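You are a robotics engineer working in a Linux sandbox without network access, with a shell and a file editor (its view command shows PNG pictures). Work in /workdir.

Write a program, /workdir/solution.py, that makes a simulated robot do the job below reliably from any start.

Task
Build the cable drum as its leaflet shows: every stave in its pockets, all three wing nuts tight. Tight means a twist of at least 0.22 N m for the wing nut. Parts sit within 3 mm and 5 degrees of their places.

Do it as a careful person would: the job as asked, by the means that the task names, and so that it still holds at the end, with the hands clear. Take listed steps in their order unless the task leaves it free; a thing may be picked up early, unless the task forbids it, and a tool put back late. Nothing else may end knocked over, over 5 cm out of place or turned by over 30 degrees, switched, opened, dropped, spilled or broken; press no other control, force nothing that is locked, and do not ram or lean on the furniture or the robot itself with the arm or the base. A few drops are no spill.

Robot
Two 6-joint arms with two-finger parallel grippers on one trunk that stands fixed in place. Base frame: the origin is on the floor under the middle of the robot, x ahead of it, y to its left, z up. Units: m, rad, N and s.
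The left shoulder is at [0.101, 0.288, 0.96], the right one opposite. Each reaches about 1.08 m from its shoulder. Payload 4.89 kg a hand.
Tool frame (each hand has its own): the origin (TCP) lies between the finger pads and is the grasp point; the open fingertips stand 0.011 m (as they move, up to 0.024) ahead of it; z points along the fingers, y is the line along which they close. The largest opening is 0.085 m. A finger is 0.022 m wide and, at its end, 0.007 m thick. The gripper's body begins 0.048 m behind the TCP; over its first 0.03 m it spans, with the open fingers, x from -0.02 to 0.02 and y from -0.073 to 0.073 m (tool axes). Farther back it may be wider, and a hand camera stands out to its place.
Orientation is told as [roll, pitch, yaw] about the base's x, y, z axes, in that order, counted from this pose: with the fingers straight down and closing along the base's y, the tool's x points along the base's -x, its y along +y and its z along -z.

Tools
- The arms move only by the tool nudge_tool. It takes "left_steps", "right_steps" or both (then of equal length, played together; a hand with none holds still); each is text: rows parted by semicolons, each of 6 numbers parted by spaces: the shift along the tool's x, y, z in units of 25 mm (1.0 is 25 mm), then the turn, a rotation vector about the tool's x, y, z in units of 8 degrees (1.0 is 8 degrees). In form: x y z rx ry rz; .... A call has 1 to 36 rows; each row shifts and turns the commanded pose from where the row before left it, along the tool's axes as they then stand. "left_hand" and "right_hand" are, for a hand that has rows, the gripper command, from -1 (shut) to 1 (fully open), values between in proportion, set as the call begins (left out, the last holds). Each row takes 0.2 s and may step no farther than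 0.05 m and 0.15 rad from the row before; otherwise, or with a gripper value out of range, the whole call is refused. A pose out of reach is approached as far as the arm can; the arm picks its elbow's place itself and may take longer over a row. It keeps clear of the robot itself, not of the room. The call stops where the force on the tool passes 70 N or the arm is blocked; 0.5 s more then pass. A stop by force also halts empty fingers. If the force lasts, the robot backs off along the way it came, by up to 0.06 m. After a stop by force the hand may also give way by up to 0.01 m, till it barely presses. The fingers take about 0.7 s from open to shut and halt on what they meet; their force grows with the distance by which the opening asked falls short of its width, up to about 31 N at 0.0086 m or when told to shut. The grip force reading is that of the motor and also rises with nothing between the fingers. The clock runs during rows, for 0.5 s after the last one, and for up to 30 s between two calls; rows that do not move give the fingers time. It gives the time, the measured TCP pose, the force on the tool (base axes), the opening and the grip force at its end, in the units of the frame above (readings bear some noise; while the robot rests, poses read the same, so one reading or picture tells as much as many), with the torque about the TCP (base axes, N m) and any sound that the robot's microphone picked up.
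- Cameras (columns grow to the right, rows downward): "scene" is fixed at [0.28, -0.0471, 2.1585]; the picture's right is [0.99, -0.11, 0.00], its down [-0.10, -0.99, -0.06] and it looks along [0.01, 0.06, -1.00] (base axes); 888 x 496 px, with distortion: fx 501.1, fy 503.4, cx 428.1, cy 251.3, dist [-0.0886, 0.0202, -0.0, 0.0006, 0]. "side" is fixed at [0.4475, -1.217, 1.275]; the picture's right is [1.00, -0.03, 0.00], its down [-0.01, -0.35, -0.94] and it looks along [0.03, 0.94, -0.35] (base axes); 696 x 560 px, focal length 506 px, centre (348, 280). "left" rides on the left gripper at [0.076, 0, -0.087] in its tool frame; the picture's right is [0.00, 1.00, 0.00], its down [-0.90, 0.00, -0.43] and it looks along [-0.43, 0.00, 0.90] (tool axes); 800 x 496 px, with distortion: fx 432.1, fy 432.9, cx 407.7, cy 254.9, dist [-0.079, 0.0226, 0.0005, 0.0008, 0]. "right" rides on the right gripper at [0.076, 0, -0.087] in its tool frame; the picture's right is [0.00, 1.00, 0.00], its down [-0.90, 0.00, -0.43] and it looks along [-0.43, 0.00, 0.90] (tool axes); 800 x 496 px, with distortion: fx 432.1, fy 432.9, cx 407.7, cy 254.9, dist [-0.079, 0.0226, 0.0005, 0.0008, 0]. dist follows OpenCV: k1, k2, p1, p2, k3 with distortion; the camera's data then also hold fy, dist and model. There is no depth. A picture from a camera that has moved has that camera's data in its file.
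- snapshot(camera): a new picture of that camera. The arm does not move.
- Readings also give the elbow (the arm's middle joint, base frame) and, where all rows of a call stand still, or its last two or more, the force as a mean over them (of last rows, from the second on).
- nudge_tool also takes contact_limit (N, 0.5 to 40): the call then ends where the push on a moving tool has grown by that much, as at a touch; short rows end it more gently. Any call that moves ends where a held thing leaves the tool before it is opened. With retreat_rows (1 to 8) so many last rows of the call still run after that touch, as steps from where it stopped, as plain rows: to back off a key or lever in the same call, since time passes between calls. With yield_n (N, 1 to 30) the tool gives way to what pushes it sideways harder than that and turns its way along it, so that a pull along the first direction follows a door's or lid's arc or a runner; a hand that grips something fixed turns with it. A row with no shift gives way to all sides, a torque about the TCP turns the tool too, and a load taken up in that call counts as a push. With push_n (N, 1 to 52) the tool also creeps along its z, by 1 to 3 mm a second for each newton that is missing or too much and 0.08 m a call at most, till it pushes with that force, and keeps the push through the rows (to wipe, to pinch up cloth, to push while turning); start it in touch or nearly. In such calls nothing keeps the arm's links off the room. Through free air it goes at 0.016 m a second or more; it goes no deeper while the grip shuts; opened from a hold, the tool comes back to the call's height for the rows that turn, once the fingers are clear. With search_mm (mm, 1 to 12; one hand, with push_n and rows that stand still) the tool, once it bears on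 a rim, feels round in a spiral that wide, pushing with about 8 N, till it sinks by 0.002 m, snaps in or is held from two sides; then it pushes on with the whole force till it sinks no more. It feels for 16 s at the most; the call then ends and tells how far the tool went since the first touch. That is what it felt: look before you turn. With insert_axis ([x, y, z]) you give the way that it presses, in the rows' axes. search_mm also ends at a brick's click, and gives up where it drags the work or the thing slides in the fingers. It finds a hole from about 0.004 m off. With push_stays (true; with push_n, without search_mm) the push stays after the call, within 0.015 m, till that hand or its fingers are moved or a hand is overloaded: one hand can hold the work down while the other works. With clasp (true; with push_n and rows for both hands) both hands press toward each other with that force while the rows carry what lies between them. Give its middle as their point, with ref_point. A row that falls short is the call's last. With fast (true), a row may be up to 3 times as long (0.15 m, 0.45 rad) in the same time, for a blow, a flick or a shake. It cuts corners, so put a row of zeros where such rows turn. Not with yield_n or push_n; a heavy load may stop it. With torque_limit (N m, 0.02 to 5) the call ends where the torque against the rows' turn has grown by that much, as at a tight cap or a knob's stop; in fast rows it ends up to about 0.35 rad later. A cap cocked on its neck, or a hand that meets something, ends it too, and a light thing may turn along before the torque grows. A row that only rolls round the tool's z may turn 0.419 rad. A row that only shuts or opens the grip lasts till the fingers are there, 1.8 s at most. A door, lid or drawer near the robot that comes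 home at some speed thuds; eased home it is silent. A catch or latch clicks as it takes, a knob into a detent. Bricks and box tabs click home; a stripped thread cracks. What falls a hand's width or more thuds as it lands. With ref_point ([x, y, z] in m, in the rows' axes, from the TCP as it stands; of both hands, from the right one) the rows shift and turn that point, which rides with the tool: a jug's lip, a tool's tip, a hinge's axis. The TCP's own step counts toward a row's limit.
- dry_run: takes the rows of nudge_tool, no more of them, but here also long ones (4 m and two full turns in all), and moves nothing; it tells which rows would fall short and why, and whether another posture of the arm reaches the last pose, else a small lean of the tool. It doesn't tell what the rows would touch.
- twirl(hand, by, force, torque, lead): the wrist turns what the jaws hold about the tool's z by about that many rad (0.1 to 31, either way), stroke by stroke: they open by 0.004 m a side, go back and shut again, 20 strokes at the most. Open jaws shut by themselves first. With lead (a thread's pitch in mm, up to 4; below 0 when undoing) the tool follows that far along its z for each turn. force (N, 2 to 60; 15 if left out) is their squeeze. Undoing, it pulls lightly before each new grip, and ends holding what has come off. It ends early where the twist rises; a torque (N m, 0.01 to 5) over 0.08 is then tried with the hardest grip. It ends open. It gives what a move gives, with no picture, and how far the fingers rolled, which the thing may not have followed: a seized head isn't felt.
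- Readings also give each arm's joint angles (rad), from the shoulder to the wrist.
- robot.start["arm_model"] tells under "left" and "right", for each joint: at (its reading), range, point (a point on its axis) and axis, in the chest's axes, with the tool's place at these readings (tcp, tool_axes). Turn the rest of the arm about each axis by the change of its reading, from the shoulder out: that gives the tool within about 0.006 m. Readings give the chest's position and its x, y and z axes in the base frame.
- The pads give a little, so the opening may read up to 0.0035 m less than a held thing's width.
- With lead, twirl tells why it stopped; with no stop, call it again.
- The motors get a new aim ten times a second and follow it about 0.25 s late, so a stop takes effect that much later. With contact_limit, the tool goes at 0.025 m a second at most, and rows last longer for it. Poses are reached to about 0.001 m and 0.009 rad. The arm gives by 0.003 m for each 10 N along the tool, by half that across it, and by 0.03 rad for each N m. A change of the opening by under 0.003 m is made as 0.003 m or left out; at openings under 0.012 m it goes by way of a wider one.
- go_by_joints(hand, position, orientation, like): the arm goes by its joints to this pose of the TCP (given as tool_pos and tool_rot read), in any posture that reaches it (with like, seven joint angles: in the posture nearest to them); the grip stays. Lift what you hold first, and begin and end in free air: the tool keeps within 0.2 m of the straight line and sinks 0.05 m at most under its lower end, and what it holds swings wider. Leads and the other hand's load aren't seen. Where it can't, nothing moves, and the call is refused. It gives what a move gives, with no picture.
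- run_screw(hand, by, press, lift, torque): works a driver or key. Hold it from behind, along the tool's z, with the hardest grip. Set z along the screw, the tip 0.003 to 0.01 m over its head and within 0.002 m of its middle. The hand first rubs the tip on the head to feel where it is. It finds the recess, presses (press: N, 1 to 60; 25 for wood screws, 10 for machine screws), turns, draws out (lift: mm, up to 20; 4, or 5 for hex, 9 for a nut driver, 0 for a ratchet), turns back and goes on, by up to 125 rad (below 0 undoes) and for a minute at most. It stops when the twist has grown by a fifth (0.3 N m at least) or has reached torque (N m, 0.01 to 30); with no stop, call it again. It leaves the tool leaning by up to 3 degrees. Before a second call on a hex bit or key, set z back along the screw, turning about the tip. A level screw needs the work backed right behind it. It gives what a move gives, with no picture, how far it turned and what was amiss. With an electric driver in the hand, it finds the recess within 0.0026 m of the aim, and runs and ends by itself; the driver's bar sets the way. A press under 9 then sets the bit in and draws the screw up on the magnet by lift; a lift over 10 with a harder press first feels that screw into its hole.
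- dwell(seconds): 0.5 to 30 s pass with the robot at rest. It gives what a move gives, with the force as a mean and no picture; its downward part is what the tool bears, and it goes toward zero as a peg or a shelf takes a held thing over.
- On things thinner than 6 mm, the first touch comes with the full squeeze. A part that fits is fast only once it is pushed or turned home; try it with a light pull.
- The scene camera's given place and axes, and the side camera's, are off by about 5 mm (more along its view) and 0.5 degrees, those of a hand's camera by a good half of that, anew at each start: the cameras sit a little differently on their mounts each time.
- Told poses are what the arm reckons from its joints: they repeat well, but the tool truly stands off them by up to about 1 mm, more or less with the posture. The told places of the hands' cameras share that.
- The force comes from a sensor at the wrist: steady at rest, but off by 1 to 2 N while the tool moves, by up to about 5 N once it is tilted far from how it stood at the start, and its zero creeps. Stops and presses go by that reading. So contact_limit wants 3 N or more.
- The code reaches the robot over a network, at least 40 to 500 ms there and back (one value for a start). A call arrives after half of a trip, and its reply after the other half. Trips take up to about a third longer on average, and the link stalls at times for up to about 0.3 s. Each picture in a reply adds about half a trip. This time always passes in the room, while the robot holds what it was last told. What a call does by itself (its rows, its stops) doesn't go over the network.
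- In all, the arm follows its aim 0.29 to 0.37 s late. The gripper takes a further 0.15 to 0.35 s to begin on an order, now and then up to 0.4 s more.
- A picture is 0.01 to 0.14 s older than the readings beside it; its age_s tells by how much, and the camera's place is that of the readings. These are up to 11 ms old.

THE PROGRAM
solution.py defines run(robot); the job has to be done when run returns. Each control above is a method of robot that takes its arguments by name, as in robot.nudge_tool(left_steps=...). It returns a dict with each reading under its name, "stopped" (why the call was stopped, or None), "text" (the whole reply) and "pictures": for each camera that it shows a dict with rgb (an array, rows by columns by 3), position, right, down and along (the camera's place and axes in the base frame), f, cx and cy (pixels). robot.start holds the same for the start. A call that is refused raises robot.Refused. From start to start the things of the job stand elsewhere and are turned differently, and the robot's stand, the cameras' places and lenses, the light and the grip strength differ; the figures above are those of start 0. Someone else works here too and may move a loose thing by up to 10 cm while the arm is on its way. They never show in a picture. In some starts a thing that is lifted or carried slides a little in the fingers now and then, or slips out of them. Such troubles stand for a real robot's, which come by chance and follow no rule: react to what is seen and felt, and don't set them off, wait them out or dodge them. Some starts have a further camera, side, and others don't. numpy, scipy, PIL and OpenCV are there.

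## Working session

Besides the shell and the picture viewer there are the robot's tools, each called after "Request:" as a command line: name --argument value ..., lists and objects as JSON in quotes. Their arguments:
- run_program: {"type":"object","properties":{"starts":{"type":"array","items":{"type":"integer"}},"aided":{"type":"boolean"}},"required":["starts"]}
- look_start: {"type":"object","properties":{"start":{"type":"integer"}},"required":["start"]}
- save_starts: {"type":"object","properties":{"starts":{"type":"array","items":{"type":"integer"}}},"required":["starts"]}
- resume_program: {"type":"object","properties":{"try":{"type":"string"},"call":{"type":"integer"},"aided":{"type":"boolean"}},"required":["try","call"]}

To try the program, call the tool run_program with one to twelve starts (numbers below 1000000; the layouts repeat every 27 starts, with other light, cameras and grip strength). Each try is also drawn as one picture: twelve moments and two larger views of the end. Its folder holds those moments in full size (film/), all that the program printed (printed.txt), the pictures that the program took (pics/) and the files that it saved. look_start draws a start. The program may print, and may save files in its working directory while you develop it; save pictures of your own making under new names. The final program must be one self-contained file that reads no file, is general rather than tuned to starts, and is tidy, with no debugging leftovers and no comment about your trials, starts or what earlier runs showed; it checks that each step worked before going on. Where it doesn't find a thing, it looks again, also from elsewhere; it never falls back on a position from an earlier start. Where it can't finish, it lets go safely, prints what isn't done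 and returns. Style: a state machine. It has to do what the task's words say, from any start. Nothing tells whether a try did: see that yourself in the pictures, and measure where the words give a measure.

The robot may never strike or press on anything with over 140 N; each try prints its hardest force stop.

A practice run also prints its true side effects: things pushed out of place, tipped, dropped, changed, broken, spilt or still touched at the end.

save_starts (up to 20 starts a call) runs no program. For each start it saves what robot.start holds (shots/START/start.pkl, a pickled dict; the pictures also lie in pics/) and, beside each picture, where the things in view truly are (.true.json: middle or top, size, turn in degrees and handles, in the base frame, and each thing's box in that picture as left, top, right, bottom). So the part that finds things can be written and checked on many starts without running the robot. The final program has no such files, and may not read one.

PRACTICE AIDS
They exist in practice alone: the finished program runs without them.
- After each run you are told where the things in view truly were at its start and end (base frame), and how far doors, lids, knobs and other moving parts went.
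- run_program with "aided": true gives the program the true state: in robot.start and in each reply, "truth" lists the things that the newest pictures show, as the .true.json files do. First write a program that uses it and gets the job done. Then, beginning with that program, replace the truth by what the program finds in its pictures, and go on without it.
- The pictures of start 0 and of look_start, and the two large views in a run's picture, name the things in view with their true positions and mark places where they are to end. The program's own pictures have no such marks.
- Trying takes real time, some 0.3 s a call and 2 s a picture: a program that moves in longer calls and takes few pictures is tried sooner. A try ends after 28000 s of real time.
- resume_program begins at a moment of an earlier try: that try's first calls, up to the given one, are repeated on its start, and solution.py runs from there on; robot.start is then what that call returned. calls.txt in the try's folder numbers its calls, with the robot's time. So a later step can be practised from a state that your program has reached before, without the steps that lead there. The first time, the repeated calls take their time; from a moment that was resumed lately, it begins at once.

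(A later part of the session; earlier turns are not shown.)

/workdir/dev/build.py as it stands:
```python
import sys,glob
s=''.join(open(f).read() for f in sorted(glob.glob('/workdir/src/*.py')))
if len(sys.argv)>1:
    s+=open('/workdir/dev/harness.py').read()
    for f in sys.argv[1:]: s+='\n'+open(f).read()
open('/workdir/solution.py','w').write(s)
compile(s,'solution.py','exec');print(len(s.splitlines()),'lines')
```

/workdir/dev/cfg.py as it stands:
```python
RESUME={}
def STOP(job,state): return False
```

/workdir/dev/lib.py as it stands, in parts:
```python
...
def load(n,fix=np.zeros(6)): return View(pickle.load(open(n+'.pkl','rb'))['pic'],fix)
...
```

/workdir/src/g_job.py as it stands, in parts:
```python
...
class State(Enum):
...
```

```bash
cd /workdir; cat src/c_bench.py; cat dev/all27.py dev/x_drops.py
```

```text
# ---------------------------------------------------------------- finding things on the bench
class Plan:
    """A grid laid over the bench."""

    def __init__(self, low, high, cell):
        self.low, self.cell = np.array(low[:2], float), cell
        self.xy = np.stack(np.meshgrid(*(np.arange(low[i], high[i], cell) for i in (0, 1)), indexing="ij"), -1)
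        self.shape = self.xy.shape[:2]

    def points(self, z):
        return np.dstack([self.xy, np.full(self.shape, z)])

    def index(self, points):
        cells = np.round((np.asarray(points)[..., :2] - self.low) / self.cell).astype(int)
        return np.clip(cells[..., 0], 0, self.shape[0] - 1), np.clip(cells[..., 1], 0, self.shape[1] - 1)

    def offsets(self, reach):
        steps = np.arange(-int(reach / self.cell) - 1, int(reach / self.cell) + 2) * self.cell
        return np.stack(np.meshgrid(steps, steps, [0.0], indexing="ij"), -1)[:, :, 0]

    def mean(self, image, kernel):
        return cv2.filter2D(image, -1, kernel.astype(np.float32) / kernel.sum(), borderType=cv2.BORDER_CONSTANT)

    def ring_mean(self, image, inner, outer):
        radius = apart(self.offsets(outer), ORIGIN)
        return self.mean(image, (radius >= inner) & (radius <= outer))

    def grown(self, image, by):
        return cv2.dilate(image, (apart(self.offsets(by), ORIGIN) <= by + 1e-6).astype(np.uint8))

    def room(self, mask):
        """For each cell of a mask, the distance to the nearest cell outside it."""
        return cv2.distanceTransform(mask.astype(np.uint8), cv2.DIST_L2, 5) * self.cell

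    def peaks(self, score, least, spacing):
        score, found = score.copy(), []
        while score.max() > least and len(found) < 12:
            found.append(np.unravel_index(score.argmax(), self.shape))
            score[apart(self.xy, self.xy[found[-1]]) < spacing] = -np.inf
        return found

    def heights(self, solids):
        """The top of the highest solid over each cell; 0 where there is none."""
        tops = np.zeros(self.shape, np.float32)
        for corners in sorted(solids, key=lambda c: c[:, 2].max()):
            cells = np.round((corners[:, 1::-1] - self.low[::-1]) / self.cell * 8).astype(np.int32)
            cv2.fillConvexPoly(tops, cv2.convexHull(cells), float(corners[:, 2].max()), shift=3)
        return tops


REACH_LOW, REACH_HIGH = (0.4, -0.75), (1.3, 0.85)
PLAN = Plan(REACH_LOW, REACH_HIGH, 0.002)
ROUGH = Plan(REACH_LOW, REACH_HIGH, 0.005)


MIDDLE_H = {"nut": NUT_H / 2, "washer": WASHER_T / 2}


class Part:
    def __init__(self, kind, pose):
        self.kind = kind
        self.pose = pose @ Pose(ORIGIN, rx(np.pi)) if kind == "stave" and pose.R[2, 2] < 0 else pose    # its ends are alike

    @property
    def upright(self):
        return self.pose.R[2, 2] > 0.95

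    @property
    def roll(self):
        """How steeply its x axis rises."""
        return np.arcsin(np.clip(self.pose.R[2, 0], -1, 1))

    @property
    def is_floor(self):
        """Whether its first piece has a level top on which things may lie."""
        return self.kind in ("base", "rack", "cover") and bool(self.pose.lean < 0.03)

    @property
    def middle(self):
        return self.pose(EZ * MIDDLE_H.get(self.kind, 0))

    @property
    def corners(self):
        return self.pose(np.concatenate(PIECES[self.kind]))


def solids_of(parts):
    return [part.pose(piece) for part in parts for piece in PIECES[part.kind]]


LEVELS = np.arange(0.66, 0.96, 0.0125)


def find_cover(views):
    """The top flange, however it lies: a steel bush in the middle of a wooden disc."""
    bushes = []
    for z in LEVELS:
        grey, warm, _ = gather(views, ROUGH.points(z), "is_grey", "is_warm")
        likeness = ROUGH.ring_mean(grey, BUSH_BORE, BUSH_R) + ROUGH.ring_mean(warm, 0.03, 0.1)
        bushes += [[*ROUGH.xy[cell], z] for cell in ROUGH.peaks(likeness, 1.1, 0.03)]
    if not bushes:
        return None
    R = np.array([rot(outward(a) * deg(lean)) for lean in (0, 7, 15, 25, 35, 45, 55) for a in angles(1 + min(lean, 15))] * len(bushes))
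    p = np.repeat(bushes, len(R) // len(bushes), 0) - R[:, :, 2] * BUSH_H

    def score(p, R):
        inner, outer = (gather(views, placed(p, R, ring(30) * (FLANGE_R + s)), "red")[0] for s in (-0.003, 0.003))
        return (np.clip(inner - outer, -10, 60).mean(1) / 60 + share(views, placed(p, R, ring(12) * 0.11), "is_warm")
                + share(views, placed(p, R, ring(8) * (BUSH_R + BUSH_BORE) / 2 + EZ * BUSH_H), "is_grey"))

    disc = best_fit(fit(views, RIM, pose, (0.004, 0.004, 0.004, 0.03, 0.03, 0)) for _, pose in evolve(score, p, R, 0.006, 0.05, 60)[:4])
    if disc.support < 0.4:
        return None
    hole_bolt_washer = np.r_[cylinder(0.0035, 0, BOLT_OUT - 0.003, n=12), cylinder(WASHER_R - 0.001, 0.001, WASHER_T, n=12)]
    marks = np.concatenate([b + hole_bolt_washer for b in BOLTS])
    turns = around(disc.pose, (5, deg(60), deg(0.5)))
    return turns[share(views, [t(marks) for t in turns], "is_wood").argmin()]


def find_base(views):
    """The wooden disc that lies flat in these views, at whatever height."""
    scores = []
    for z in LEVELS:
        warm, count = gather(views, ROUGH.points(z), "is_warm")
        wood = (2 * warm - 1) * (count > 0)
        scores.append(ROUGH.ring_mean(wood, FLANGE_R - 0.022, FLANGE_R - 0.003) - ROUGH.ring_mean(wood, FLANGE_R + 0.003, FLANGE_R + 0.022))
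    for cell in ROUGH.peaks(np.max(scores, axis=0), 0.7, 0.2):
        guess = Pose([*ROUGH.xy[cell], LEVELS[np.argmax([s[cell] for s in scores])]])
        guess = best_guess(views, RIM, around(guess, (0, 0.018, 0.003), (1, 0.018, 0.003), (2, 0.03, 0.003)), 0.003, 60)
        disc = fit(views, RIM, guess, (0.01, 0.01, 0.01, 0, 0, 0))
        if disc.support > 0.4:
            return turn_of_base(views, disc.pose)
    return None


def turn_of_base(views, disc):
    """The pockets give the turn up to a ninth; the bolts stand in every third gap."""
    guess = best_guess(views, POCKET_RING, around(disc, (5, deg(20), deg(1))), 0.002)
    base = fit(views, BASE, guess, (0.003, 0.003, 0.003, 0, 0, 0.03), (3, 2)).pose

    def bolts_seen(pose):
        axes = pose(np.concatenate([b + np.outer(np.linspace(0.01, BOLT_H - 0.004, 20), EZ) for b in BOLTS]))
        total = 0
        for view in views:
            aside = 2 * BOLT_R * unit(np.cross(axes - view.camera.p, EZ))
            on, left, right = (view.sample(view.rgb, view.project(axes + s * aside)) for s in (0, 1, -1))
            ridge = np.minimum(np.linalg.norm(on - left, axis=1), np.linalg.norm(on - right, axis=1))
            total += np.minimum(ridge, 40) @ view.sample(view.shown, view.project(axes))
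        return total

    return max((base.spun(deg(a)) for a in (0, 40, 80)), key=bolts_seen)


def find_rack(views, z, last=None):
    """The dark rack, with or without staves in it."""
    grey, mat, bare, _ = gather(views, ROUGH.points(z + RACK_H), "is_grey", "is_mat", "bare")
    dark = ((grey > 0.3) & (mat < 0.1) & (bare < 45)).astype(np.float32)
    guesses = [(np.inf, last)] if last else []
    for yaw in np.arange(0, np.pi, deg(5)):
        beyond = (np.abs(ROUGH.offsets(0.16) @ rz(yaw))[..., :2] - RACK_HALF).max(-1)
        inside, border = beyond < 0, (beyond > 0) & (beyond < 0.02)
        score = np.minimum(2 * ROUGH.mean(dark, inside), 0.8) - 2 * ROUGH.mean(mat, inside) - 2 * ROUGH.mean(dark, border) + ROUGH.mean(mat, border)
        guesses.append((score.max(), Pose([*ROUGH.xy[np.unravel_index(score.argmax(), ROUGH.shape)], z], rz(yaw))))
    fits = []
    for score, guess in sorted(guesses, key=lambda g: -g[0])[:5]:
        guess = best_guess(views, RACK, around(guess, (0, 0.018, 0.003), (1, 0.018, 0.003), (5, deg(4.5), deg(1.5))), 0.003, 10)
        staves = solids_of(Part("stave", guess @ slot) for slot in SLOTS)
        fits.append(fit([v.behind(staves) for v in views], RACK, guess, (0.005, 0.005, 0, 0, 0, 0.03)))
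    best = max(fits, key=lambda f: f.count)
    if best.support < 0.25:
        return None
    guess = best_guess(views, RACKED, around(best.pose, (0, 0.012, 0.002), (1, 0.012, 0.002), (5, deg(3), deg(1))), 0.002, 40)
    return fit(views, RACKED, guess, ON_PLANE, (3, 2)).pose


def rested(kind, R):
    """The pose of a part that is turned so, with its middle over the origin and its lowest point level with it."""
    return Pose(-R[:, 2] * MIDDLE_H.get(kind, 0) * LEVEL - EZ * (np.concatenate(PIECES[kind]) @ R[2]).min(), R)


# A nut rests on its side, upright, on its wing tips, rolled toward a wing, on one wing or upside down: tilt and roll.
NUT_TIPPED = deg(119)
NUT_RESTS = [rested("nut", R) for R in (rx(deg(90)), rx(0), rx(NUT_TIPPED), rx(deg(90)) @ rz(deg(18)), rx(deg(90)) @ rz(deg(-18)),
                                        ry(deg(49)), rx(np.pi))]
NUT_BODY = np.concatenate([0.75 * piece + 0.25 * piece.mean(0) for piece in PIECES["nut"]])


def nearest_views(views, spot):
    return sorted(views, key=lambda v: (gather([v], spot + ring(8) * 0.02)[0].sum() < 4, np.linalg.norm(v.camera.p - spot)))[:3]


def stances(spot, yaws):
    """Positions round a spot, each in all of these turns."""
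    steps = np.arange(-5, 6) * 0.0015
    return np.tile(spot + box(steps, steps, (0,)), (len(yaws), 1)), np.repeat([rz(a) for a in yaws], len(steps) ** 2, 0)


def fit_nut(views, spot):
    """The nut that rests near this spot of a level surface, in the attitude that suits the pictures best."""
    views, (p, R), fits = nearest_views(views, spot), stances(spot, angles(36)), []
    for rank, rest in enumerate(NUT_RESTS):
        body = placed(p, R, rest(NUT_BODY))
        best = (2 * share(views, body, "is_warm") + share(views, body, "is_amber")).argmax()
        guess = Pose(p[best], R[best]) @ rest
        each = [track([view], NUT, guess, (0.004, 0.004, 0, 0, 0, 0.2), Pose(spot)) for view in views]
        fits.append((sum(f.count * f.support for f in each) * (1.1 if rank < 2 else 1), best_fit(each)))
    return max(fits, key=lambda f: f[0])[1]


def fit_washer(views, spot):
    return best_fit(fit([view], WASHER, Pose(spot), (0.004, 0.004, 0, 0, 0, 0)) for view in views)


def fit_washer_on_edge(views, spot):
    views, (p, R), rest = nearest_views(views, spot), stances(spot, angles(36)[:18]), rested("washer", rx(deg(90)))
    rim = np.array([rest(outward(deg(a)) * WASHER_R + EZ * z) for a in range(30, 151, 10) for z in (0.001, WASHER_T - 0.001)])
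    best = share(views, placed(p, R, rim), "is_grey").argmax()
    guess = Pose(p[best], R[best])
    return best_fit(fit([view], WASHER_ON_EDGE, guess @ rest, (0.0005, 0.003, 0, 0, 0, 0.1), (4, 2), guess) for view in views)


def find_small_parts(views, region, z, ground):
    """Washers and nuts on a level surface of this colour class, the surest first."""
    brass = "is_amber" if ground == "is_wood" else "is_warm"
    plain, grey, warm, count = gather(views, PLAN.points(z + WASHER_T), ground, "is_grey", brass)
    seen = ((count > 0) & region).astype(np.float32)

    def ring_share(image, inner, outer):
        return PLAN.ring_mean(image * seen, inner, outer) / np.maximum(PLAN.ring_mean(seen, inner, outer), 0.4)

    if ground == "is_grey":
        spots = [best_guess(views, in_colour(WASHER), [Pose(p) for p in PLAN.points(z)[region]], 0.0012).p]
    else:
        score = (ring_share(grey, 0.0065, 0.0125) - ring_share(grey, 0.016, 0.02)) * (ring_share(plain, 0.016, 0.022) > 0.4)
        spots = [np.array([*PLAN.xy[cell], z]) for cell in PLAN.peaks(score, 0.5, 0.025)]
    fits = [("washer", fit_washer(views, spot)) for spot in spots]
    inside, outside = ring_share(warm, 0, 0.017), ring_share(warm, 0.024, 0.028)
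    stands_out = (inside > outside + 0.12) & (ring_share(plain, 0.022, 0.028) > 0.4) & (seen > 0)
    for cell in PLAN.peaks(stands_out * (4 + inside - 3 * outside), 0, 0.035):
        weight = warm * seen * (apart(PLAN.xy, PLAN.xy[cell]) < 0.024)
        spot = np.array([*np.tensordot(weight, PLAN.xy, 2) / weight.sum(), z])
        nut = fit_nut(views, spot)
        if share(views, nut.pose(NUT_BODY), "is_amber") > 0.2 + 2 * share(views, spot + ring(40) * 0.03 + EZ * WASHER_T, brass):
            fits.append(("nut", nut))
    fits.sort(key=lambda f: -f[1].support)
    if ground == "is_mat":
        top = gather(views, PLAN.points(z + 2 * WASHER_R - 0.002), "is_grey")[0]
        score = (PLAN.ring_mean(top, 0, 0.007) - 4 * PLAN.ring_mean(top, 0.022, 0.028)) * (inside < 0.1) * seen
        fits += [("washer", fit_washer_on_edge(views, np.array([*PLAN.xy[cell], z]))) for cell in PLAN.peaks(score, 0.4, 0.03)]
    return [Part(kind, f.pose) for kind, f in fits if f.support > 0.55 and f.count > 12]


class StaveSearch:
    """Explains the amber in the pictures stave by stave."""

    HALF = np.array([STAVE_W, STAVE_T, STAVE_L]) / 2
    BODY = box((-0.0195, -0.007, 0.007, 0.0195), (-0.0035, 0.0035), np.linspace(-0.046, 0.046, 6))
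    SIGNS = box((-1, 1), (-1, 1), (-1, 1))
    EDGES = np.argwhere(np.tril((SIGNS[:, None] != SIGNS).sum(2) == 1))

    def __init__(self, views, flanges):
        self.views, self.found = views, []
        self.votes = [v.shown * np.where(v.images["is_warm"] > 0, np.where(v.fill(flanges, 2) > 0, v.images["amber"], 1), -2) for v in views]
        self.tones = [np.log(v.rgb[..., 0] + 10) for v in views]
        self.fresh = [v.shown.copy() for v in views]

    def accept(self, pose):
        """What this stave explains counts for less from now on."""
        self.found.append(pose)
        for view, votes, fresh in zip(self.views, self.votes, self.fresh):
            np.minimum(votes, 1 - 0.6 * view.fill([pose(stave_corners())], 2), out=votes)
            cv2.polylines(fresh, view.project(pose(self.SIGNS * self.HALF))[self.EDGES].round().astype(np.int32), False, 0, 5)

    def by_colour(self, points, quorum=3):
        total = count = 0
        for view, votes in zip(self.views, self.votes):
            pixels = view.project(points)
            total, count = total + view.sample(votes, pixels).mean(-1), count + view.sample(view.shown, pixels).mean(-1)
        return total / np.maximum(count, quorum)

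    def by_edges(self, p, R, quorum=3):
        corners, total, count = placed(p, R, self.SIGNS * (self.HALF - 0.0004)), 0, 0
        for view, tone, fresh in zip(self.views, self.tones, self.fresh):
            eye = np.einsum("ni,nij->nj", view.camera.p - p, R)
            a, b = view.project(corners)[:, self.EDGES].astype(np.float32).transpose(2, 0, 1, 3)
            length = np.linalg.norm(b - a, axis=2) + 0.01
            weight = np.tile(np.sqrt(length) * (eye[:, None] * self.SIGNS[self.EDGES].mean(1) > self.HALF).any(2), 4)
            across = np.tile((b - a)[..., ::-1] * np.float32((2, -2)) / length[..., None], (4, 1))
            pixels = np.concatenate([a + (b - a) * t for t in (0.12, 0.37, 0.63, 0.88)], axis=1)
            step = np.minimum(4 * np.abs(view.sample(tone, pixels + across) - view.sample(tone, pixels - across)), 1)
            total = total + np.average(step * view.sample(fresh, pixels), 1, weight + 1e-6)
            count = count + np.average(view.sample(view.shown, pixels), 1, weight + 1e-6)
        return total / np.maximum(count, quorum)

    def standing_in(self, place, lean):
        """The pose of the stave in a slot or a pocket, where it stands straight or leans by this much; None if there is none."""
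        poses = [place @ Pose(EZ * -0.042, rx(a)) @ Pose(EZ * 0.042) for a in (0, lean, -lean)]
        p, R = np.array([pose.p for pose in poses]), np.array([pose.R for pose in poses])
        colour, edges = self.by_colour(placed(p, R, self.BODY[self.BODY[:, 2] > -0.035]), 1), self.by_edges(p, R, 1)
        best = np.argmax(colour + edges + (0.05, 0, 0))
        return poses[best] if colour[best] > 0.62 and edges[best] > 0.48 else None

    def stray(self, floor, region):
        """The pose of one more stave, which rests anyhow on this height map; None if there is none."""
        rng, ground = np.random.default_rng(0), floor[region].min()
        cells = np.concatenate([ROUGH.points(z)[region[PLAN.index(ROUGH.xy)]] for z in ground + np.arange(0.006, 0.125, 0.008)])
        cells = cells[cells[:, 2] > floor[PLAN.index(cells)]]
        cells = cells[np.concatenate([self.by_colour(c[:, None]) for c in np.array_split(cells, len(cells) // 20000 + 1)]) > 0.45]
        if len(cells) < 10:
            return None
        R = Rotation.from_quat(rng.normal(size=(15000, 4))).as_matrix()
        for k, attitude in enumerate((rx(0), rx(np.pi / 2), ry(np.pi / 2))):
            R[k::6] = Rotation.from_rotvec(rng.uniform(0, np.pi, (2500, 1)) * EZ).as_matrix() @ attitude
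        p = cells[rng.integers(len(cells), size=len(R))] + R[:, :, 2] * rng.uniform(-0.035, 0.035, (len(R), 1))

        def score(p, R):
            body = placed(p, R, self.BODY)
            over = body[..., 2] - floor[PLAN.index(body)]
            sunk, afloat = np.maximum(-over, 0).mean(1), np.maximum(over.min(1) - 0.005, 0)
            shared = sum((np.abs(other.inv()(body)) < self.HALF + 0.001).all(2).mean(1) for other in self.found)
            return self.by_colour(body) + self.by_edges(p, R) - 90 * sunk - 3 * afloat - shared - 2 * (~region[PLAN.index(body)]).mean(1)

        distinct = []
        for value, pose in evolve(score, p, R, 0.007, 0.2):
            if all(np.linalg.norm(pose.p - other.p) > 0.004 or np.abs(pose.R.T @ other.R).diagonal().min() < 0.99 for _, other in distinct):
                distinct.append((value, pose))
        views = [v.behind([other(stave_corners()) for other in self.found], 0) for v in self.views]
        fits = [(value, fit(views, STAVE, pose, [0.002] * 3 + [0.04] * 3, (3, 2))) for value, pose in distinct[:8]]
        value, best = max(fits, key=lambda f: f[0] + f[1].support)
        return best.pose if value > 0.9 and best.support > 0.42 else None
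exec(open('/workdir/dev/fake.py').read().split("if __name__")[0])
import io,contextlib,copy
L={i:str(i) for i in range(1,13)};L.update({i:f'013_start{i}:19' for i in range(13,21)});L.update({i:f'014_start{i}:19' for i in range(21,25)});L.update({25:'015_start25:19',26:'015_start26:49'})
part,seed=int(sys.argv[1]),int(sys.argv[2]);surveyed('11');mock()
rng=np.random.default_rng(seed);_mb=Job.move_base
def mb(j):
    s=_mb(j);j.bench.base.pose=j.bench.base.pose.moved(rng.uniform(-0.007,0.007,3)*LEVEL).spun(rng.uniform(-0.3,0.3));return s
Job.move_base=mb
for i,s in L.items():
    if i%2!=part or len(sys.argv)>3 and i not in eval(sys.argv[3]): continue
    b=surveyed(s);b.cover_home=b.cover_home or b.cover.pose
    if b.fixtures is None: u=b.clutter>0;b.fixtures=u&(PLAN.grown((PLAN.room(u)>0.035).astype(np.uint8),0.06)>0)
    for p in b.spare('nut','washer'): p.pose=p.pose.moved(rng.uniform(-0.002,0.002,3)*LEVEL)
    far=[(p.kind[0],*(p.middle[:2]*1000).round().astype(int).tolist()) for p in b.spare('nut','washer') if min(distance_from(h,p.middle) for h in MIRROR)>0.9]
    o=io.StringIO()
    with contextlib.redirect_stdout(o): play(b)
    t=o.getvalue().strip();bad='FAIL' in t or 'LOOP' in t or '{' in t
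    print(i,'BAD '+t if bad else 'ok '+t[t.rindex(' t '):],'far',far,flush=True)
import warnings;warnings.simplefilter('ignore')
RESUME={}
PATIENCE=400
def STOP(job,state):
    global _JOB
    _JOB=job
    if state is State.RECOVER and getattr(job,'last',None) is State.CHOOSE: job.lost=getattr(job,'lost',0)+1
    job.last=state
    return getattr(job,'lost',0)>2 or job.arms['left'].readings['clock']>2100 or state is State.RUN_NUT and _N['nut']>=LIM['nut']
_play,_take=Arm.play,Arm.take_over
_RNG=[];_N={'stave':0,'cover':0,'washer':0,'nut':0}
LIM={'stave':2,'cover':1,'washer':6,'nut':5}
def take_over(arm,kind,held):
    fresh=arm.load is None;_take(arm,kind,held);arm.drop_at=None
    if not _RNG: _RNG.append(np.random.default_rng(int(arm.robot.start['left_tool_pos'][0]*1e4)))
    r=_RNG[0]
    if fresh and not _JOB.plan.goal and _N[kind]<LIM[kind] and r.random()<{'stave':0.5*(len(_JOB.bench.filled)>3),'cover':0.5,'washer':0.75,'nut':1}[kind]:
        arm.drop_at=int(r.integers(*{'stave':(12,20),'cover':(10,22)}.get(kind,(6,22))))
def play(arm,poses,opening=None,**limits):
    if arm.load and getattr(arm,'drop_at',None) is not None and not limits and opening is None:
        if len(poses)<=arm.drop_at: arm.drop_at-=len(poses)
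        else:
            k,arm.drop_at=arm.drop_at,None
            if k: _play(arm,poses[:k])
            load,arm.load=arm.load,None;_N[load.kind]+=1
            dbg('!! DROP',load.kind,f'[{arm.robot.n}]',(arm.pose.p*1000).round())
            _play(arm,(poses[k:]+poses[-1:]*3)[:3],load.width+0.012)
            if load.kind in('cover','stave'): arm.move(arm.pose.raised(0.03))
            arm.load=load
            _play(arm,[arm.pose],0)
            return False
    return _play(arm,poses,opening,**limits)
Arm.take_over,Arm.play=take_over,play
```

```bash
cd /workdir; export OMP_NUM_THREADS=1; python3 dev/build.py dev/cfg.py; (timeout 560 python3 dev/all27.py 0 5 > /tmp/a0.txt 2>&1 &) ; timeout 560 python3 dev/all27.py 1 5 > /tmp/a1.txt 2>&1; sleep 5; cut -c1-200 /tmp/a0.txt /tmp/a1.txt
```

```text
2252 lines
2 ok  t 820 real 5 far [('w', 1066, 316)]
4 ok  t 847 real 5 far []
6 ok  t 850 real 4 far []
8 ok  t 853 real 3 far [('w', 1055, 294)]
10 ok  t 863 real 7 far [('w', 970, 44), ('w', 982, 200)]
12 ok  t 810 real 5 far [('n', 965, 226)]
14 ok  t 885 real 5 far []
16 ok  t 846 real 4 far []
18 ok  t 827 real 4 far []
20 ok  t 863 real 5 far [('w', 1045, 329), ('w', 1034, 165)]
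22 ok  t 861 real 4 far [('w', 1047, 244)]
24 ok  t 861 real 5 far []
26 ok  t 871 real 7 far [('w', 1065, 293), ('n', 960, 169)]
1 ok  t 831 real 5 far [('w', 913, 88)]
3 ok  t 844 real 5 far [('w', 992, 172)]
5 ok  t 866 real 5 far [('w', 1049, 147)]
7 ok  t 822 real 5 far [('w', 1089, 264)]
9 ok  t 876 real 6 far [('n', 1022, 330), ('w', 996, 197)]
11 ok  t 834 real 4 far []
13 ok  t 882 real 8 far [('w', 996, 233), ('w', 1009, 118)]
15 ok  t 860 real 6 far []
17 ok  t 804 real 4 far []
19 ok  t 874 real 7 far [('w', 1014, 285)]
21 ok  t 891 real 6 far [('w', 986, 116)]
23 ok  t 910 real 6 far [('w', 943, 39), ('w', 1022, 2)]
25 ok  t 875 real 5 far []
```

```bash
cd /workdir; cat dev/mc3.py; cat dev/fake.py; for r in 021_start111 021_start113 021_start104; do ls runs/$r | grep state | tr '\n' ' '; echo; done
```

```text
exec(open('/workdir/dev/off.py').read())
def case(seed):
    rng=np.random.default_rng(seed)
    b=bench_at(*[('021_start113',409),('021_start111',491)][seed%2]);b.loose=[];b.clutter=b.clutter*((PLAN.xy[...,1]<-0.2)|b.fixtures)
    kind='nut' if rng.random()<0.65 else 'washer'
    free=PLAN.room((PLAN.heights(solids_of(b.parts()))==0)&(b.clutter==0)&b.table)
    k=rng.choice(7,p=[.4,.12,.22,.08,.08,.05,.05]) if kind=='nut' else int(rng.random()<0.2)
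    rest=NUT_RESTS[k] if kind=='nut' else rested('washer',rx(deg(90)*k))
    while True:
        part=Part(kind,Pose((rng.uniform(0.62,1.0),rng.uniform(-0.3,0.42),b.z),rz(rng.uniform(0,6.3)))@rest)
        gap=free[PLAN.index(part.corners)].min()
        if 0.001<gap<0.02 and PLAN.room(b.table)[PLAN.index(part.middle)]>0.035: break
    b.loose=[part];return b,part,k,gap
if __name__=='__main__':
  class A: roll=0
  for seed in range(int(sys.argv[1]),int(sys.argv[2])):
    b,part,k,gap=case(seed);t0=time.time();home=b.base.middle
    if plan_pick(b,[part],{'left':A,'right':A}) or plan_staging(b,part): r='ok'
    elif 'plan_push' in globals() and plan_push(b,part): r='push'
    else:
        d=plan_room(b,[part],0);a=d and b.with_drum_at(Pose(d.site,b.base.pose.R))
        r='nodrag' if not d else 'room' if plan_staging(a,part,drum_room(a,home)) else 'room+push' if 'plan_push' in globals() and plan_push(a,part) else 'BAD'
    print(seed,r,part.kind,k,(part.middle[:2]*1000).round(),'yaw %.0f gap %.0f r %.0f %.0fs'%(np.degrees(part.pose.yaw),gap*1000,apart(part.middle,home)*1000,time.time()-t0),flush=True)
exec(open('/workdir/dev/off.py').read())
import gzip,traceback
def surveyed(s,fresh=False):
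    if ':' in s:
        run,call=s.split(':');return bench_at(run,int(call))
    f=f'/workdir/runs/009_start{s}/bench2.gz';b=Bench()
    if fresh or not os.path.exists(f):
        b.update(views_of(f'009_start{s}'));pickle.dump({k:_plain(v) for k,v in b.__dict__.items()},gzip.open(f,'wb',1))
    b.__dict__.update({k:_unplain(v) for k,v in pickle.load(gzip.open(f,'rb')).items()});b.z_felt=True
    return b
class Fake:
    class Refused(Exception):pass
    def __init__(s):
        s.start={};s.t=0;s.P={};s.job=None;s.warn={};s.state=None;s.n=0
        for h in MIRROR:s.set(h,Pose(MIRROR[h]@(0.53,-0.4,1.05),DOWN));s.start[h+'_width']=OPEN;s.start[h+'_wrist_torque']=np.zeros(3);s.start[h+'_finger_force']=0
    def set(s,h,p):
        s.P[h]=p;s.start[h+'_tool_pos']=p.p;s.start[h+'_tool_rot']=Rotation.from_matrix(p.R@DOWN).as_euler('xyz')
    def nudge_tool(s,**k):
        h='left' if 'left_steps' in k else 'right';p=s.P[h];rows=np.array([[float(x) for x in r.split()] for r in k[h+'_steps'].split(';')])
        if h+'_hand' in k:
            w=(k[h+'_hand']+1)/2*OPEN;s.start[h+'_width']=w if w>0 else (s.job.plan.grasp.width if s.state.name=='PICK' else 0.008);s.t+=0.7
        T=s.terrain
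        for r in rows:
            d,a=r[:3]*0.025,r[3:]*deg(8)
            assert np.linalg.norm(d)<=0.05 and (np.linalg.norm(a)<=0.15 or np.abs(r[:5]).max()<1e-9 and abs(a[2])<0.419),r
            p=p@Pose(d,rot(a));q=posture(h,p)
            if q.stretch>0.814 or abs(q.roll)>3.0 or not 0.4<q.bend<2.75 or not -1.3<q.pitch<1.0: s.warn[s.n,s.state.name,'reach']=np.round(q[:4],3)
            if T and s.state.name!='SET_STAVE' and not T.clears(h,p.raised(0.004),s.start[h+'_width'],0.0015): s.warn[s.n,s.state.name,'hit']=p.p.round(3)
        s.t+=0.2*len(rows)+0.8;s.set(h,p);s.start['stopped']=None;s.start['clock']=s.t
        return s.start
def mock():
    global best_guess
    Arm.check_load=lambda a,v:None
    def _feel(a,goal,force,step=0.003):
        if step==0.005: a.play(a.line(a.pose,goal,step));return False
        if step==0.002:
            a.n=getattr(a,'n',0)+1;goal=goal.raised(0.006 if a.n%2 else 0.0035)
        else: goal=goal.raised(0.008 if a.robot.state.name=='STAGE' else 0.0055)
        a.play(a.line(a.pose,goal,step));return True
    Arm.feel=_feel;Arm.skim=lambda a,w:None
    Bench.refit=lambda b,p,v:p.pose
    Bench.refit_base=lambda b,*a:None
    Bench.refit_bolts=Bench.refit_drum=Bench.update_bolts=lambda b,*a:None
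    Bench.find_bolt=lambda b,i,v:b.on_bolt(i)
    class NoView:
        def behind(s,*a):return s
    Arm.look=lambda a:NoView()
    def _tn(j): j.bench.snug|=j.bench.nutted;j.bench.tight|=j.bench.nutted;j.robot.t+=80;return State.CHOOSE
    def _sv(j): j.bench.clutter=j.bench.clutter*((apart(PLAN.xy,j.bench.rack.middle)>0.19)|j.bench.fixtures);return State.CHOOSE
    Job.run_nut=_tn;Job.survey=_sv
    _bg=best_guess
    best_guess=lambda views,shape,guesses,*a: guesses[len(guesses)//2] if isinstance(views[0],NoView) else _bg(views,shape,guesses,*a)
def play(b,verbose=True):
    r=Fake();j=Job(r);r.job=j;j.robot=r;j.bench=b;state=State.CHOOSE;out=[];t0=time.time()
    while state is not State.END:
        r.state=state;t=j.plan;r.n+=1
        r.terrain=None if state in(State.CHOOSE,) else Terrain(b,b.base if state is State.MOVE_BASE else getattr(t,'part',None))
        if state is State.STAGE:
            pl=t.goal@t.part.pose.inv()@t.grasp.tool
            out.append(f"{t.side[0]}:{t.part.kind}({t.part.middle[0]*1000:.0f},{t.part.middle[1]*1000:.0f})t{np.degrees(np.arcsin(-t.grasp.tool.R[2,0])):.0f}w{t.grasp.width*1000:.0f}>({t.goal.p[0]*1000:.0f},{t.goal.p[1]*1000:.0f})t{np.degrees(np.arcsin(-pl.R[2,0])):.0f}{'U' if settled(t.part.kind,t.goal).upright else 'L'}")
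        elif state is State.MOVE_BASE: out.append('BASE>%s'%(t.site[:2]*1000).round())
        elif state in(State.SET_COVER,State.SET_WASHER,State.START_NUT) or state is State.SET_STAVE and t.side=='right': out.append(t.side[0]+':'+state.name.split('_')[1][0])
        if state is State.PUSH: out.append('FAIL push');break
        if r.n>250: out.append('LOOP');break
        if state is State.REPORT: break
        try: state=getattr(j,state.name.lower())()
        except Trouble as e: out.append(f'FAIL {state.name} {e}');break
    print(' '.join(out),'t %.0f real %.0f'%(r.t,time.time()-t0),r.warn or '',flush=True)
if __name__=='__main__':
    B={s:surveyed(s) for s in sys.argv[1:]};mock()
    for s,b in B.items():
        print('== start',s,'z',round(b.z,4),'rack',*show(b.rack.pose),[len(b.spare(k)) for k in('stave','washer','nut')])
        try: play(b)
        except Exception: traceback.print_exc()
state_0.gz state_1043.gz state_106.gz state_1089.gz state_1135.gz state_1181.gz state_1227.gz state_123.gz state_1273.gz state_1319.gz state_1365.gz state_137.gz state_1411.gz state_1457.gz state_1503.gz state_153.gz state_1549.gz state_166.gz state_180.gz state_19.gz state_193.gz state_209.gz state_22.gz state_225.gz state_24.gz state_243.gz state_259.gz state_267.gz state_283.gz state_300.gz state_314.gz state_327.gz state_350.gz state_37.gz state_377.gz state_395.gz state_422.gz state_435.gz state_445.gz state_491.gz state_53.gz state_537.gz state_583.gz state_629.gz state_67.gz state_675.gz state_721.gz state_767.gz state_77.gz state_813.gz state_859.gz state_90.gz state_905.gz state_951.gz state_997.gz 
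state_0.gz state_113.gz state_129.gz state_142.gz state_159.gz state_172.gz state_186.gz state_19.gz state_201.gz state_217.gz state_235.gz state_247.gz state_259.gz state_26.gz state_273.gz state_289.gz state_307.gz state_340.gz state_353.gz state_378.gz state_409.gz state_427.gz state_44.gz state_443.gz state_461.gz state_477.gz state_495.gz state_511.gz state_529.gz state_53.gz state_545.gz state_563.gz state_579.gz state_597.gz state_613.gz state_631.gz state_647.gz state_681.gz state_69.gz state_697.gz state_715.gz state_731.gz state_749.gz state_765.gz state_783.gz state_786.gz state_802.gz state_83.gz state_836.gz state_852.gz state_98.gz 
state_0.gz state_114.gz state_119.gz state_135.gz state_144.gz state_161.gz state_174.gz state_18.gz state_190.gz state_203.gz state_219.gz state_232.gz state_249.gz state_262.gz state_276.gz state_289.gz state_305.gz state_322.gz state_33.gz state_335.gz state_347.gz state_348.gz state_366.gz state_382.gz state_400.gz state_416.gz state_434.gz state_44.gz state_450.gz state_468.gz state_484.gz state_502.gz state_518.gz state_536.gz state_552.gz state_570.gz state_586.gz state_604.gz state_62.gz state_620.gz state_638.gz state_654.gz state_67.gz state_672.gz state_688.gz state_706.gz state_722.gz state_740.gz state_756.gz state_83.gz state_92.gz state_96.gz 
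```

```bash
cd /workdir; for r in 021_start111 021_start113 021_start104; do echo == $r; grep -v "^  " runs/$r/debug.txt | cut -c1-200 | awk -F'[][]' '{print}' | grep -n "" | sed -n '1,200p' | grep -E "!!|SURVEY|RECOVER" | head -24; done
```

```text
== 021_start111
1:[0] SURVEY t 0.0 real 0
31:[225] SURVEY t 543.5 real 702
36:!! [265] PICK: the washer has slipped
37:[265] RECOVER t 644.8 real 843
38:[267] SURVEY t 649.4 real 847
55:!! [443] START_NUT: the nut has slipped
56:[443] RECOVER t 1120.5 real 1666
57:[445] SURVEY t 1124.9 real 1671
58:!! [491] CHOOSE: no nut is in sight and in reach
59:[491] RECOVER t 1265.2 real 1909
60:[491] SURVEY t 1265.2 real 1909
61:!! [537] CHOOSE: no nut is in sight and in reach
62:[537] RECOVER t 1429.2 real 2124
63:[537] SURVEY t 1429.2 real 2124
64:!! [583] CHOOSE: no nut is in sight and in reach
65:[583] RECOVER t 1597.9 real 2413
66:[583] SURVEY t 1597.9 real 2413
67:!! [629] CHOOSE: no nut is in sight and in reach
68:[629] RECOVER t 1768.4 real 2710
69:[629] SURVEY t 1768.4 real 2710
70:!! [675] CHOOSE: no nut is in sight and in reach
71:[675] RECOVER t 1940.5 real 2976
72:[675] SURVEY t 1940.5 real 2976
73:!! [721] CHOOSE: no nut is in sight and in reach
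== 021_start113
1:[0] SURVEY t 0.0 real 0
3:!! [24] PICK: the nut has slipped
4:[24] RECOVER t 67.9 real 118
5:[26] SURVEY t 71.5 real 121
27:[201] SURVEY t 457.5 real 607
47:!! [409] CHOOSE: no nut is in sight and in reach
48:[409] RECOVER t 977.7 real 1508
49:[409] SURVEY t 977.7 real 1508
50:!! [427] CHOOSE: no nut is in sight and in reach
51:[427] RECOVER t 1012.2 real 1573
52:[427] SURVEY t 1012.2 real 1573
53:!! [443] CHOOSE: no nut is in sight and in reach
54:[443] RECOVER t 1056.3 real 1638
55:[443] SURVEY t 1056.3 real 1638
56:!! [461] CHOOSE: no nut is in sight and in reach
57:[461] RECOVER t 1105.5 real 1713
58:[461] SURVEY t 1105.5 real 1713
59:!! [477] CHOOSE: no nut is in sight and in reach
60:[477] RECOVER t 1149.8 real 1779
61:[477] SURVEY t 1149.8 real 1779
62:!! [495] CHOOSE: no nut is in sight and in reach
63:[495] RECOVER t 1198.9 real 1858
64:[495] SURVEY t 1198.9 real 1858
65:!! [511] CHOOSE: no nut is in sight and in reach
== 021_start104
1:[0] SURVEY t 0.0 real 0
6:!! [42] STAGE: the washer has slipped
7:[42] RECOVER t 88.2 real 156
8:[44] SURVEY t 91.1 real 160
10:!! [66] PICK: the fingers met something on their way down
11:[66] RECOVER t 137.8 real 235
12:[67] SURVEY t 139.4 real 238
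15:!! [95] PICK: the fingers met something on their way down
16:[95] RECOVER t 197.4 real 317
17:[96] SURVEY t 199.0 real 318
19:!! [118] PICK: the fingers met something on their way down
20:[118] RECOVER t 253.5 real 385
21:[119] SURVEY t 255.2 real 387
24:!! [142] STAGE: the washer has slipped
25:[142] RECOVER t 308.5 real 452
26:[144] SURVEY t 311.4 real 455
45:[289] SURVEY t 564.0 real 795
53:!! [347] CHOOSE: no washer is in sight and in reach
54:[347] RECOVER t 673.2 real 967
55:[348] SURVEY t 674.9 real 969
56:!! [366] CHOOSE: no washer is in sight and in reach
57:[366] RECOVER t 701.5 real 1027
58:[366] SURVEY t 701.5 real 1027
59:!! [382] CHOOSE: no washer is in sight and in reach
```

```bash
cd /workdir; cat > dev/cfg_res.py <<'E'
RESUME={1265.2:'021_start111/state_491.gz',977.7:'021_start113/state_409.gz',673.2:'021_start104/state_347.gz'}
_T0=[]
def STOP(job,state):
    t=job.arms['left'].readings['clock']
    if not _T0: _T0.append(t)
    return t>_T0[0]+900 and state in (State.CHOOSE,State.SURVEY,State.RECOVER)
E
python3 - <<'E'
exec(open('/workdir/dev/off.py').read())
import gzip
for r,n in (('021_start111',491),('021_start113',409),('021_start104',347)):
    d=pickle.load(gzip.open(f'/workdir/runs/{r}/state_{n}.gz'))
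    print(r,d['state'],d['job'],d['readings']['clock'])
E
python3 dev/build.py dev/cfg_res.py; sed -n 485,495p runs/021_start111/calls.txt | cut -c1-150
```

```text
021_start111 SURVEY {'surveys': 4, 'progress': 17, 'effort': 30, 'done': False, 'troubles': 3} 1265.2
021_start113 SURVEY {'surveys': 3, 'progress': 17, 'effort': 12, 'done': False, 'troubles': 2} 977.7
021_start104 CHOOSE {'surveys': 7, 'progress': 12, 'effort': 0, 'done': False, 'troubles': 5} 673.2
2256 lines
485 1253.3 s nudge_tool
486 1258.7 s nudge_tool
487 1259.2 s snapshot
488 1261.9 s nudge_tool
489 1262.3 s snapshot
490 1265.2 s nudge_tool
491 1265.7 s snapshot
492 1299.0 s nudge_tool
493 1302.3 s nudge_tool
494 1302.8 s snapshot
495 1305.4 s nudge_tool
```

Request:
resume_program --try "021_start111" --call 491 --aided true

```text
start 111: the program ran to its end; ended at 1824 s after 205 calls; force stops 0; side effects: none; picture: runs/022_start111/film.png
truly, at the start (base frame, m): bolted drum flange middle [0.858, -0.061, 0.806], turned 96.0 degrees; bushed drum flange middle [0.81, -0.355, 0.783], turned -90.0 degrees; drum stave middle [0.82, 0.163, 0.796], turned -90.0 degrees; drum stave middle [0.82, 0.235, 0.796], turned -90.0 degrees; drum stave middle [0.82, 0.307, 0.796], turned -90.0 degrees; drum stave middle [0.875, 0.163, 0.796], turned -90.0 degrees; drum stave middle [0.875, 0.235, 0.796], turned -90.0 degrees; drum stave middle [0.875, 0.307, 0.796], turned -90.0 degrees; drum stave middle [0.93, 0.163, 0.796], turned -90.0 degrees; drum stave middle [0.93, 0.235, 0.796], turned -90.0 degrees; drum stave middle [0.93, 0.307, 0.796], turned -90.0 degrees; thick washer middle [0.638, 0.218, 0.744], turned 69.0 degrees; thick washer middle [0.646, -0.13,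 0.744], turned -47.0 degrees; thick washer middle [0.993, 0.174, 0.744], turned 69.0 degrees; wing nut middle [0.722, 0.107, 0.748], turned -172.0 degrees; wing nut middle [0.867, 0.117, 0.748], turned -9.0 degrees
truly, at the end (base frame, m): bolted drum flange middle [0.754, -0.005, 0.806], turned 80.0 degrees; bushed drum flange middle [0.753, -0.006, 0.854], turned -40.0 degrees; drum stave middle [0.754, -0.081, 0.797], turned 180.0 degrees; drum stave middle [0.819, 0.032, 0.797], turned -60.0 degrees; drum stave middle [0.688, 0.032, 0.797], turned -120.0 degrees; drum stave middle [0.802, -0.063, 0.797], turned -140.0 degrees; drum stave middle [0.779, 0.065, 0.797], turned -20.0 degrees; drum stave middle [0.68, -0.019, 0.797], turned -80.0 degrees; drum stave middle [0.827, -0.019, 0.797], turned -100.0 degrees; drum stave middle [0.728, 0.065, 0.797], turned 20.0 degrees; drum stave middle [0.705, -0.063, 0.797], turned 140.0 degrees; thick washer middle [0.704, 0.003, 0.858], turned -92.0 degrees; thick washer middle [0.786, 0.032, 0.858], turned 17.0 degrees; thick washer middle [0.77, -0.053, 0.858], turned 177.0 degrees; wing nut middle [0.786, 0.033, 0.872], turned 159.0 degrees; wing nut middle [0.704, 0.003, 0.872], turned 138.0 degrees
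[46] No nut is in sight and in reach; the drum is drawn aside.
[205] The drum is built.
t 1824.1 real 1004
```

```bash
cd /workdir; grep -v "^  " runs/022_start111/debug.txt | cut -c1-230; grep -n "drum\b" runs/022_start111/debug.txt | cut -c1-200 | head -20
```

```text
[0] SURVEY t 1265.2 real 0
!! [46] No nut is in sight and in reach; the drum is drawn aside.
[46] MOVE_BASE t 1403.0 real 259 right [-0.0252 -0.0436  0.134 ] [ 0.7448 -0.1348  0.7544]
[54] SURVEY t 1458.3 real 315
[71] PICK t 1490.0 real 368 left nut [793.1 121.8 739.4] [  0.    0.  169.1] grasp [792.  116.  770.3] [-180.     0.  -100.9] 0.038 goal [744.  264.  739.4] [  0.   0. 180.]
[76] STAGE t 1515.2 real 394
[84] MOVE_BASE t 1528.8 real 417 right [-0.0252 -0.0436  0.134 ] [ 0.748  -0.002   0.7544]
[91] SURVEY t 1552.1 real 455
[106] PICK t 1577.2 real 506 left nut [745.  262.6 739.4] [ 0.   0.  -1.4] grasp [745.  262.6 767.3] [180.    0.  -91.4] 0.038
[113] START_NUT t 1606.7 real 536
[132] RUN_NUT t 1647.8 real 619
[168] TIGHTEN_NUT t 1749.5 real 874
[179] TIGHTEN_NUT t 1771.2 real 917
[191] TIGHTEN_NUT t 1793.4 real 956
[202] INSPECT t 1815.2 real 995
[204] LEAVE t 1819.0 real 1000
[205] REPORT t 1824.1 real 1004
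!! [205] The drum is built.
2:     [16] drum [744.6  -4.8 754.4] [ 0.   0.  51.5]
344:     [34] drum [744.7  -4.8 754.4] [ 0.   0.  51.7]
686:     [46] drum [744.8  -4.8 754.4] [ 0.  0. 51.]
1049:!! [46] No nut is in sight and in reach; the drum is drawn aside.
1053:     [71] drum [ 742.5 -134.1  754.4] [ 0.   0.  40.7]
1339:     [106] drum [753.6  -5.8 754.4] [ 0.   0.  49.8]
1662:     [204] drum [753.1  -5.9 754.4] [ 0.   0.  49.8]
1665:!! [205] The drum is built.
```

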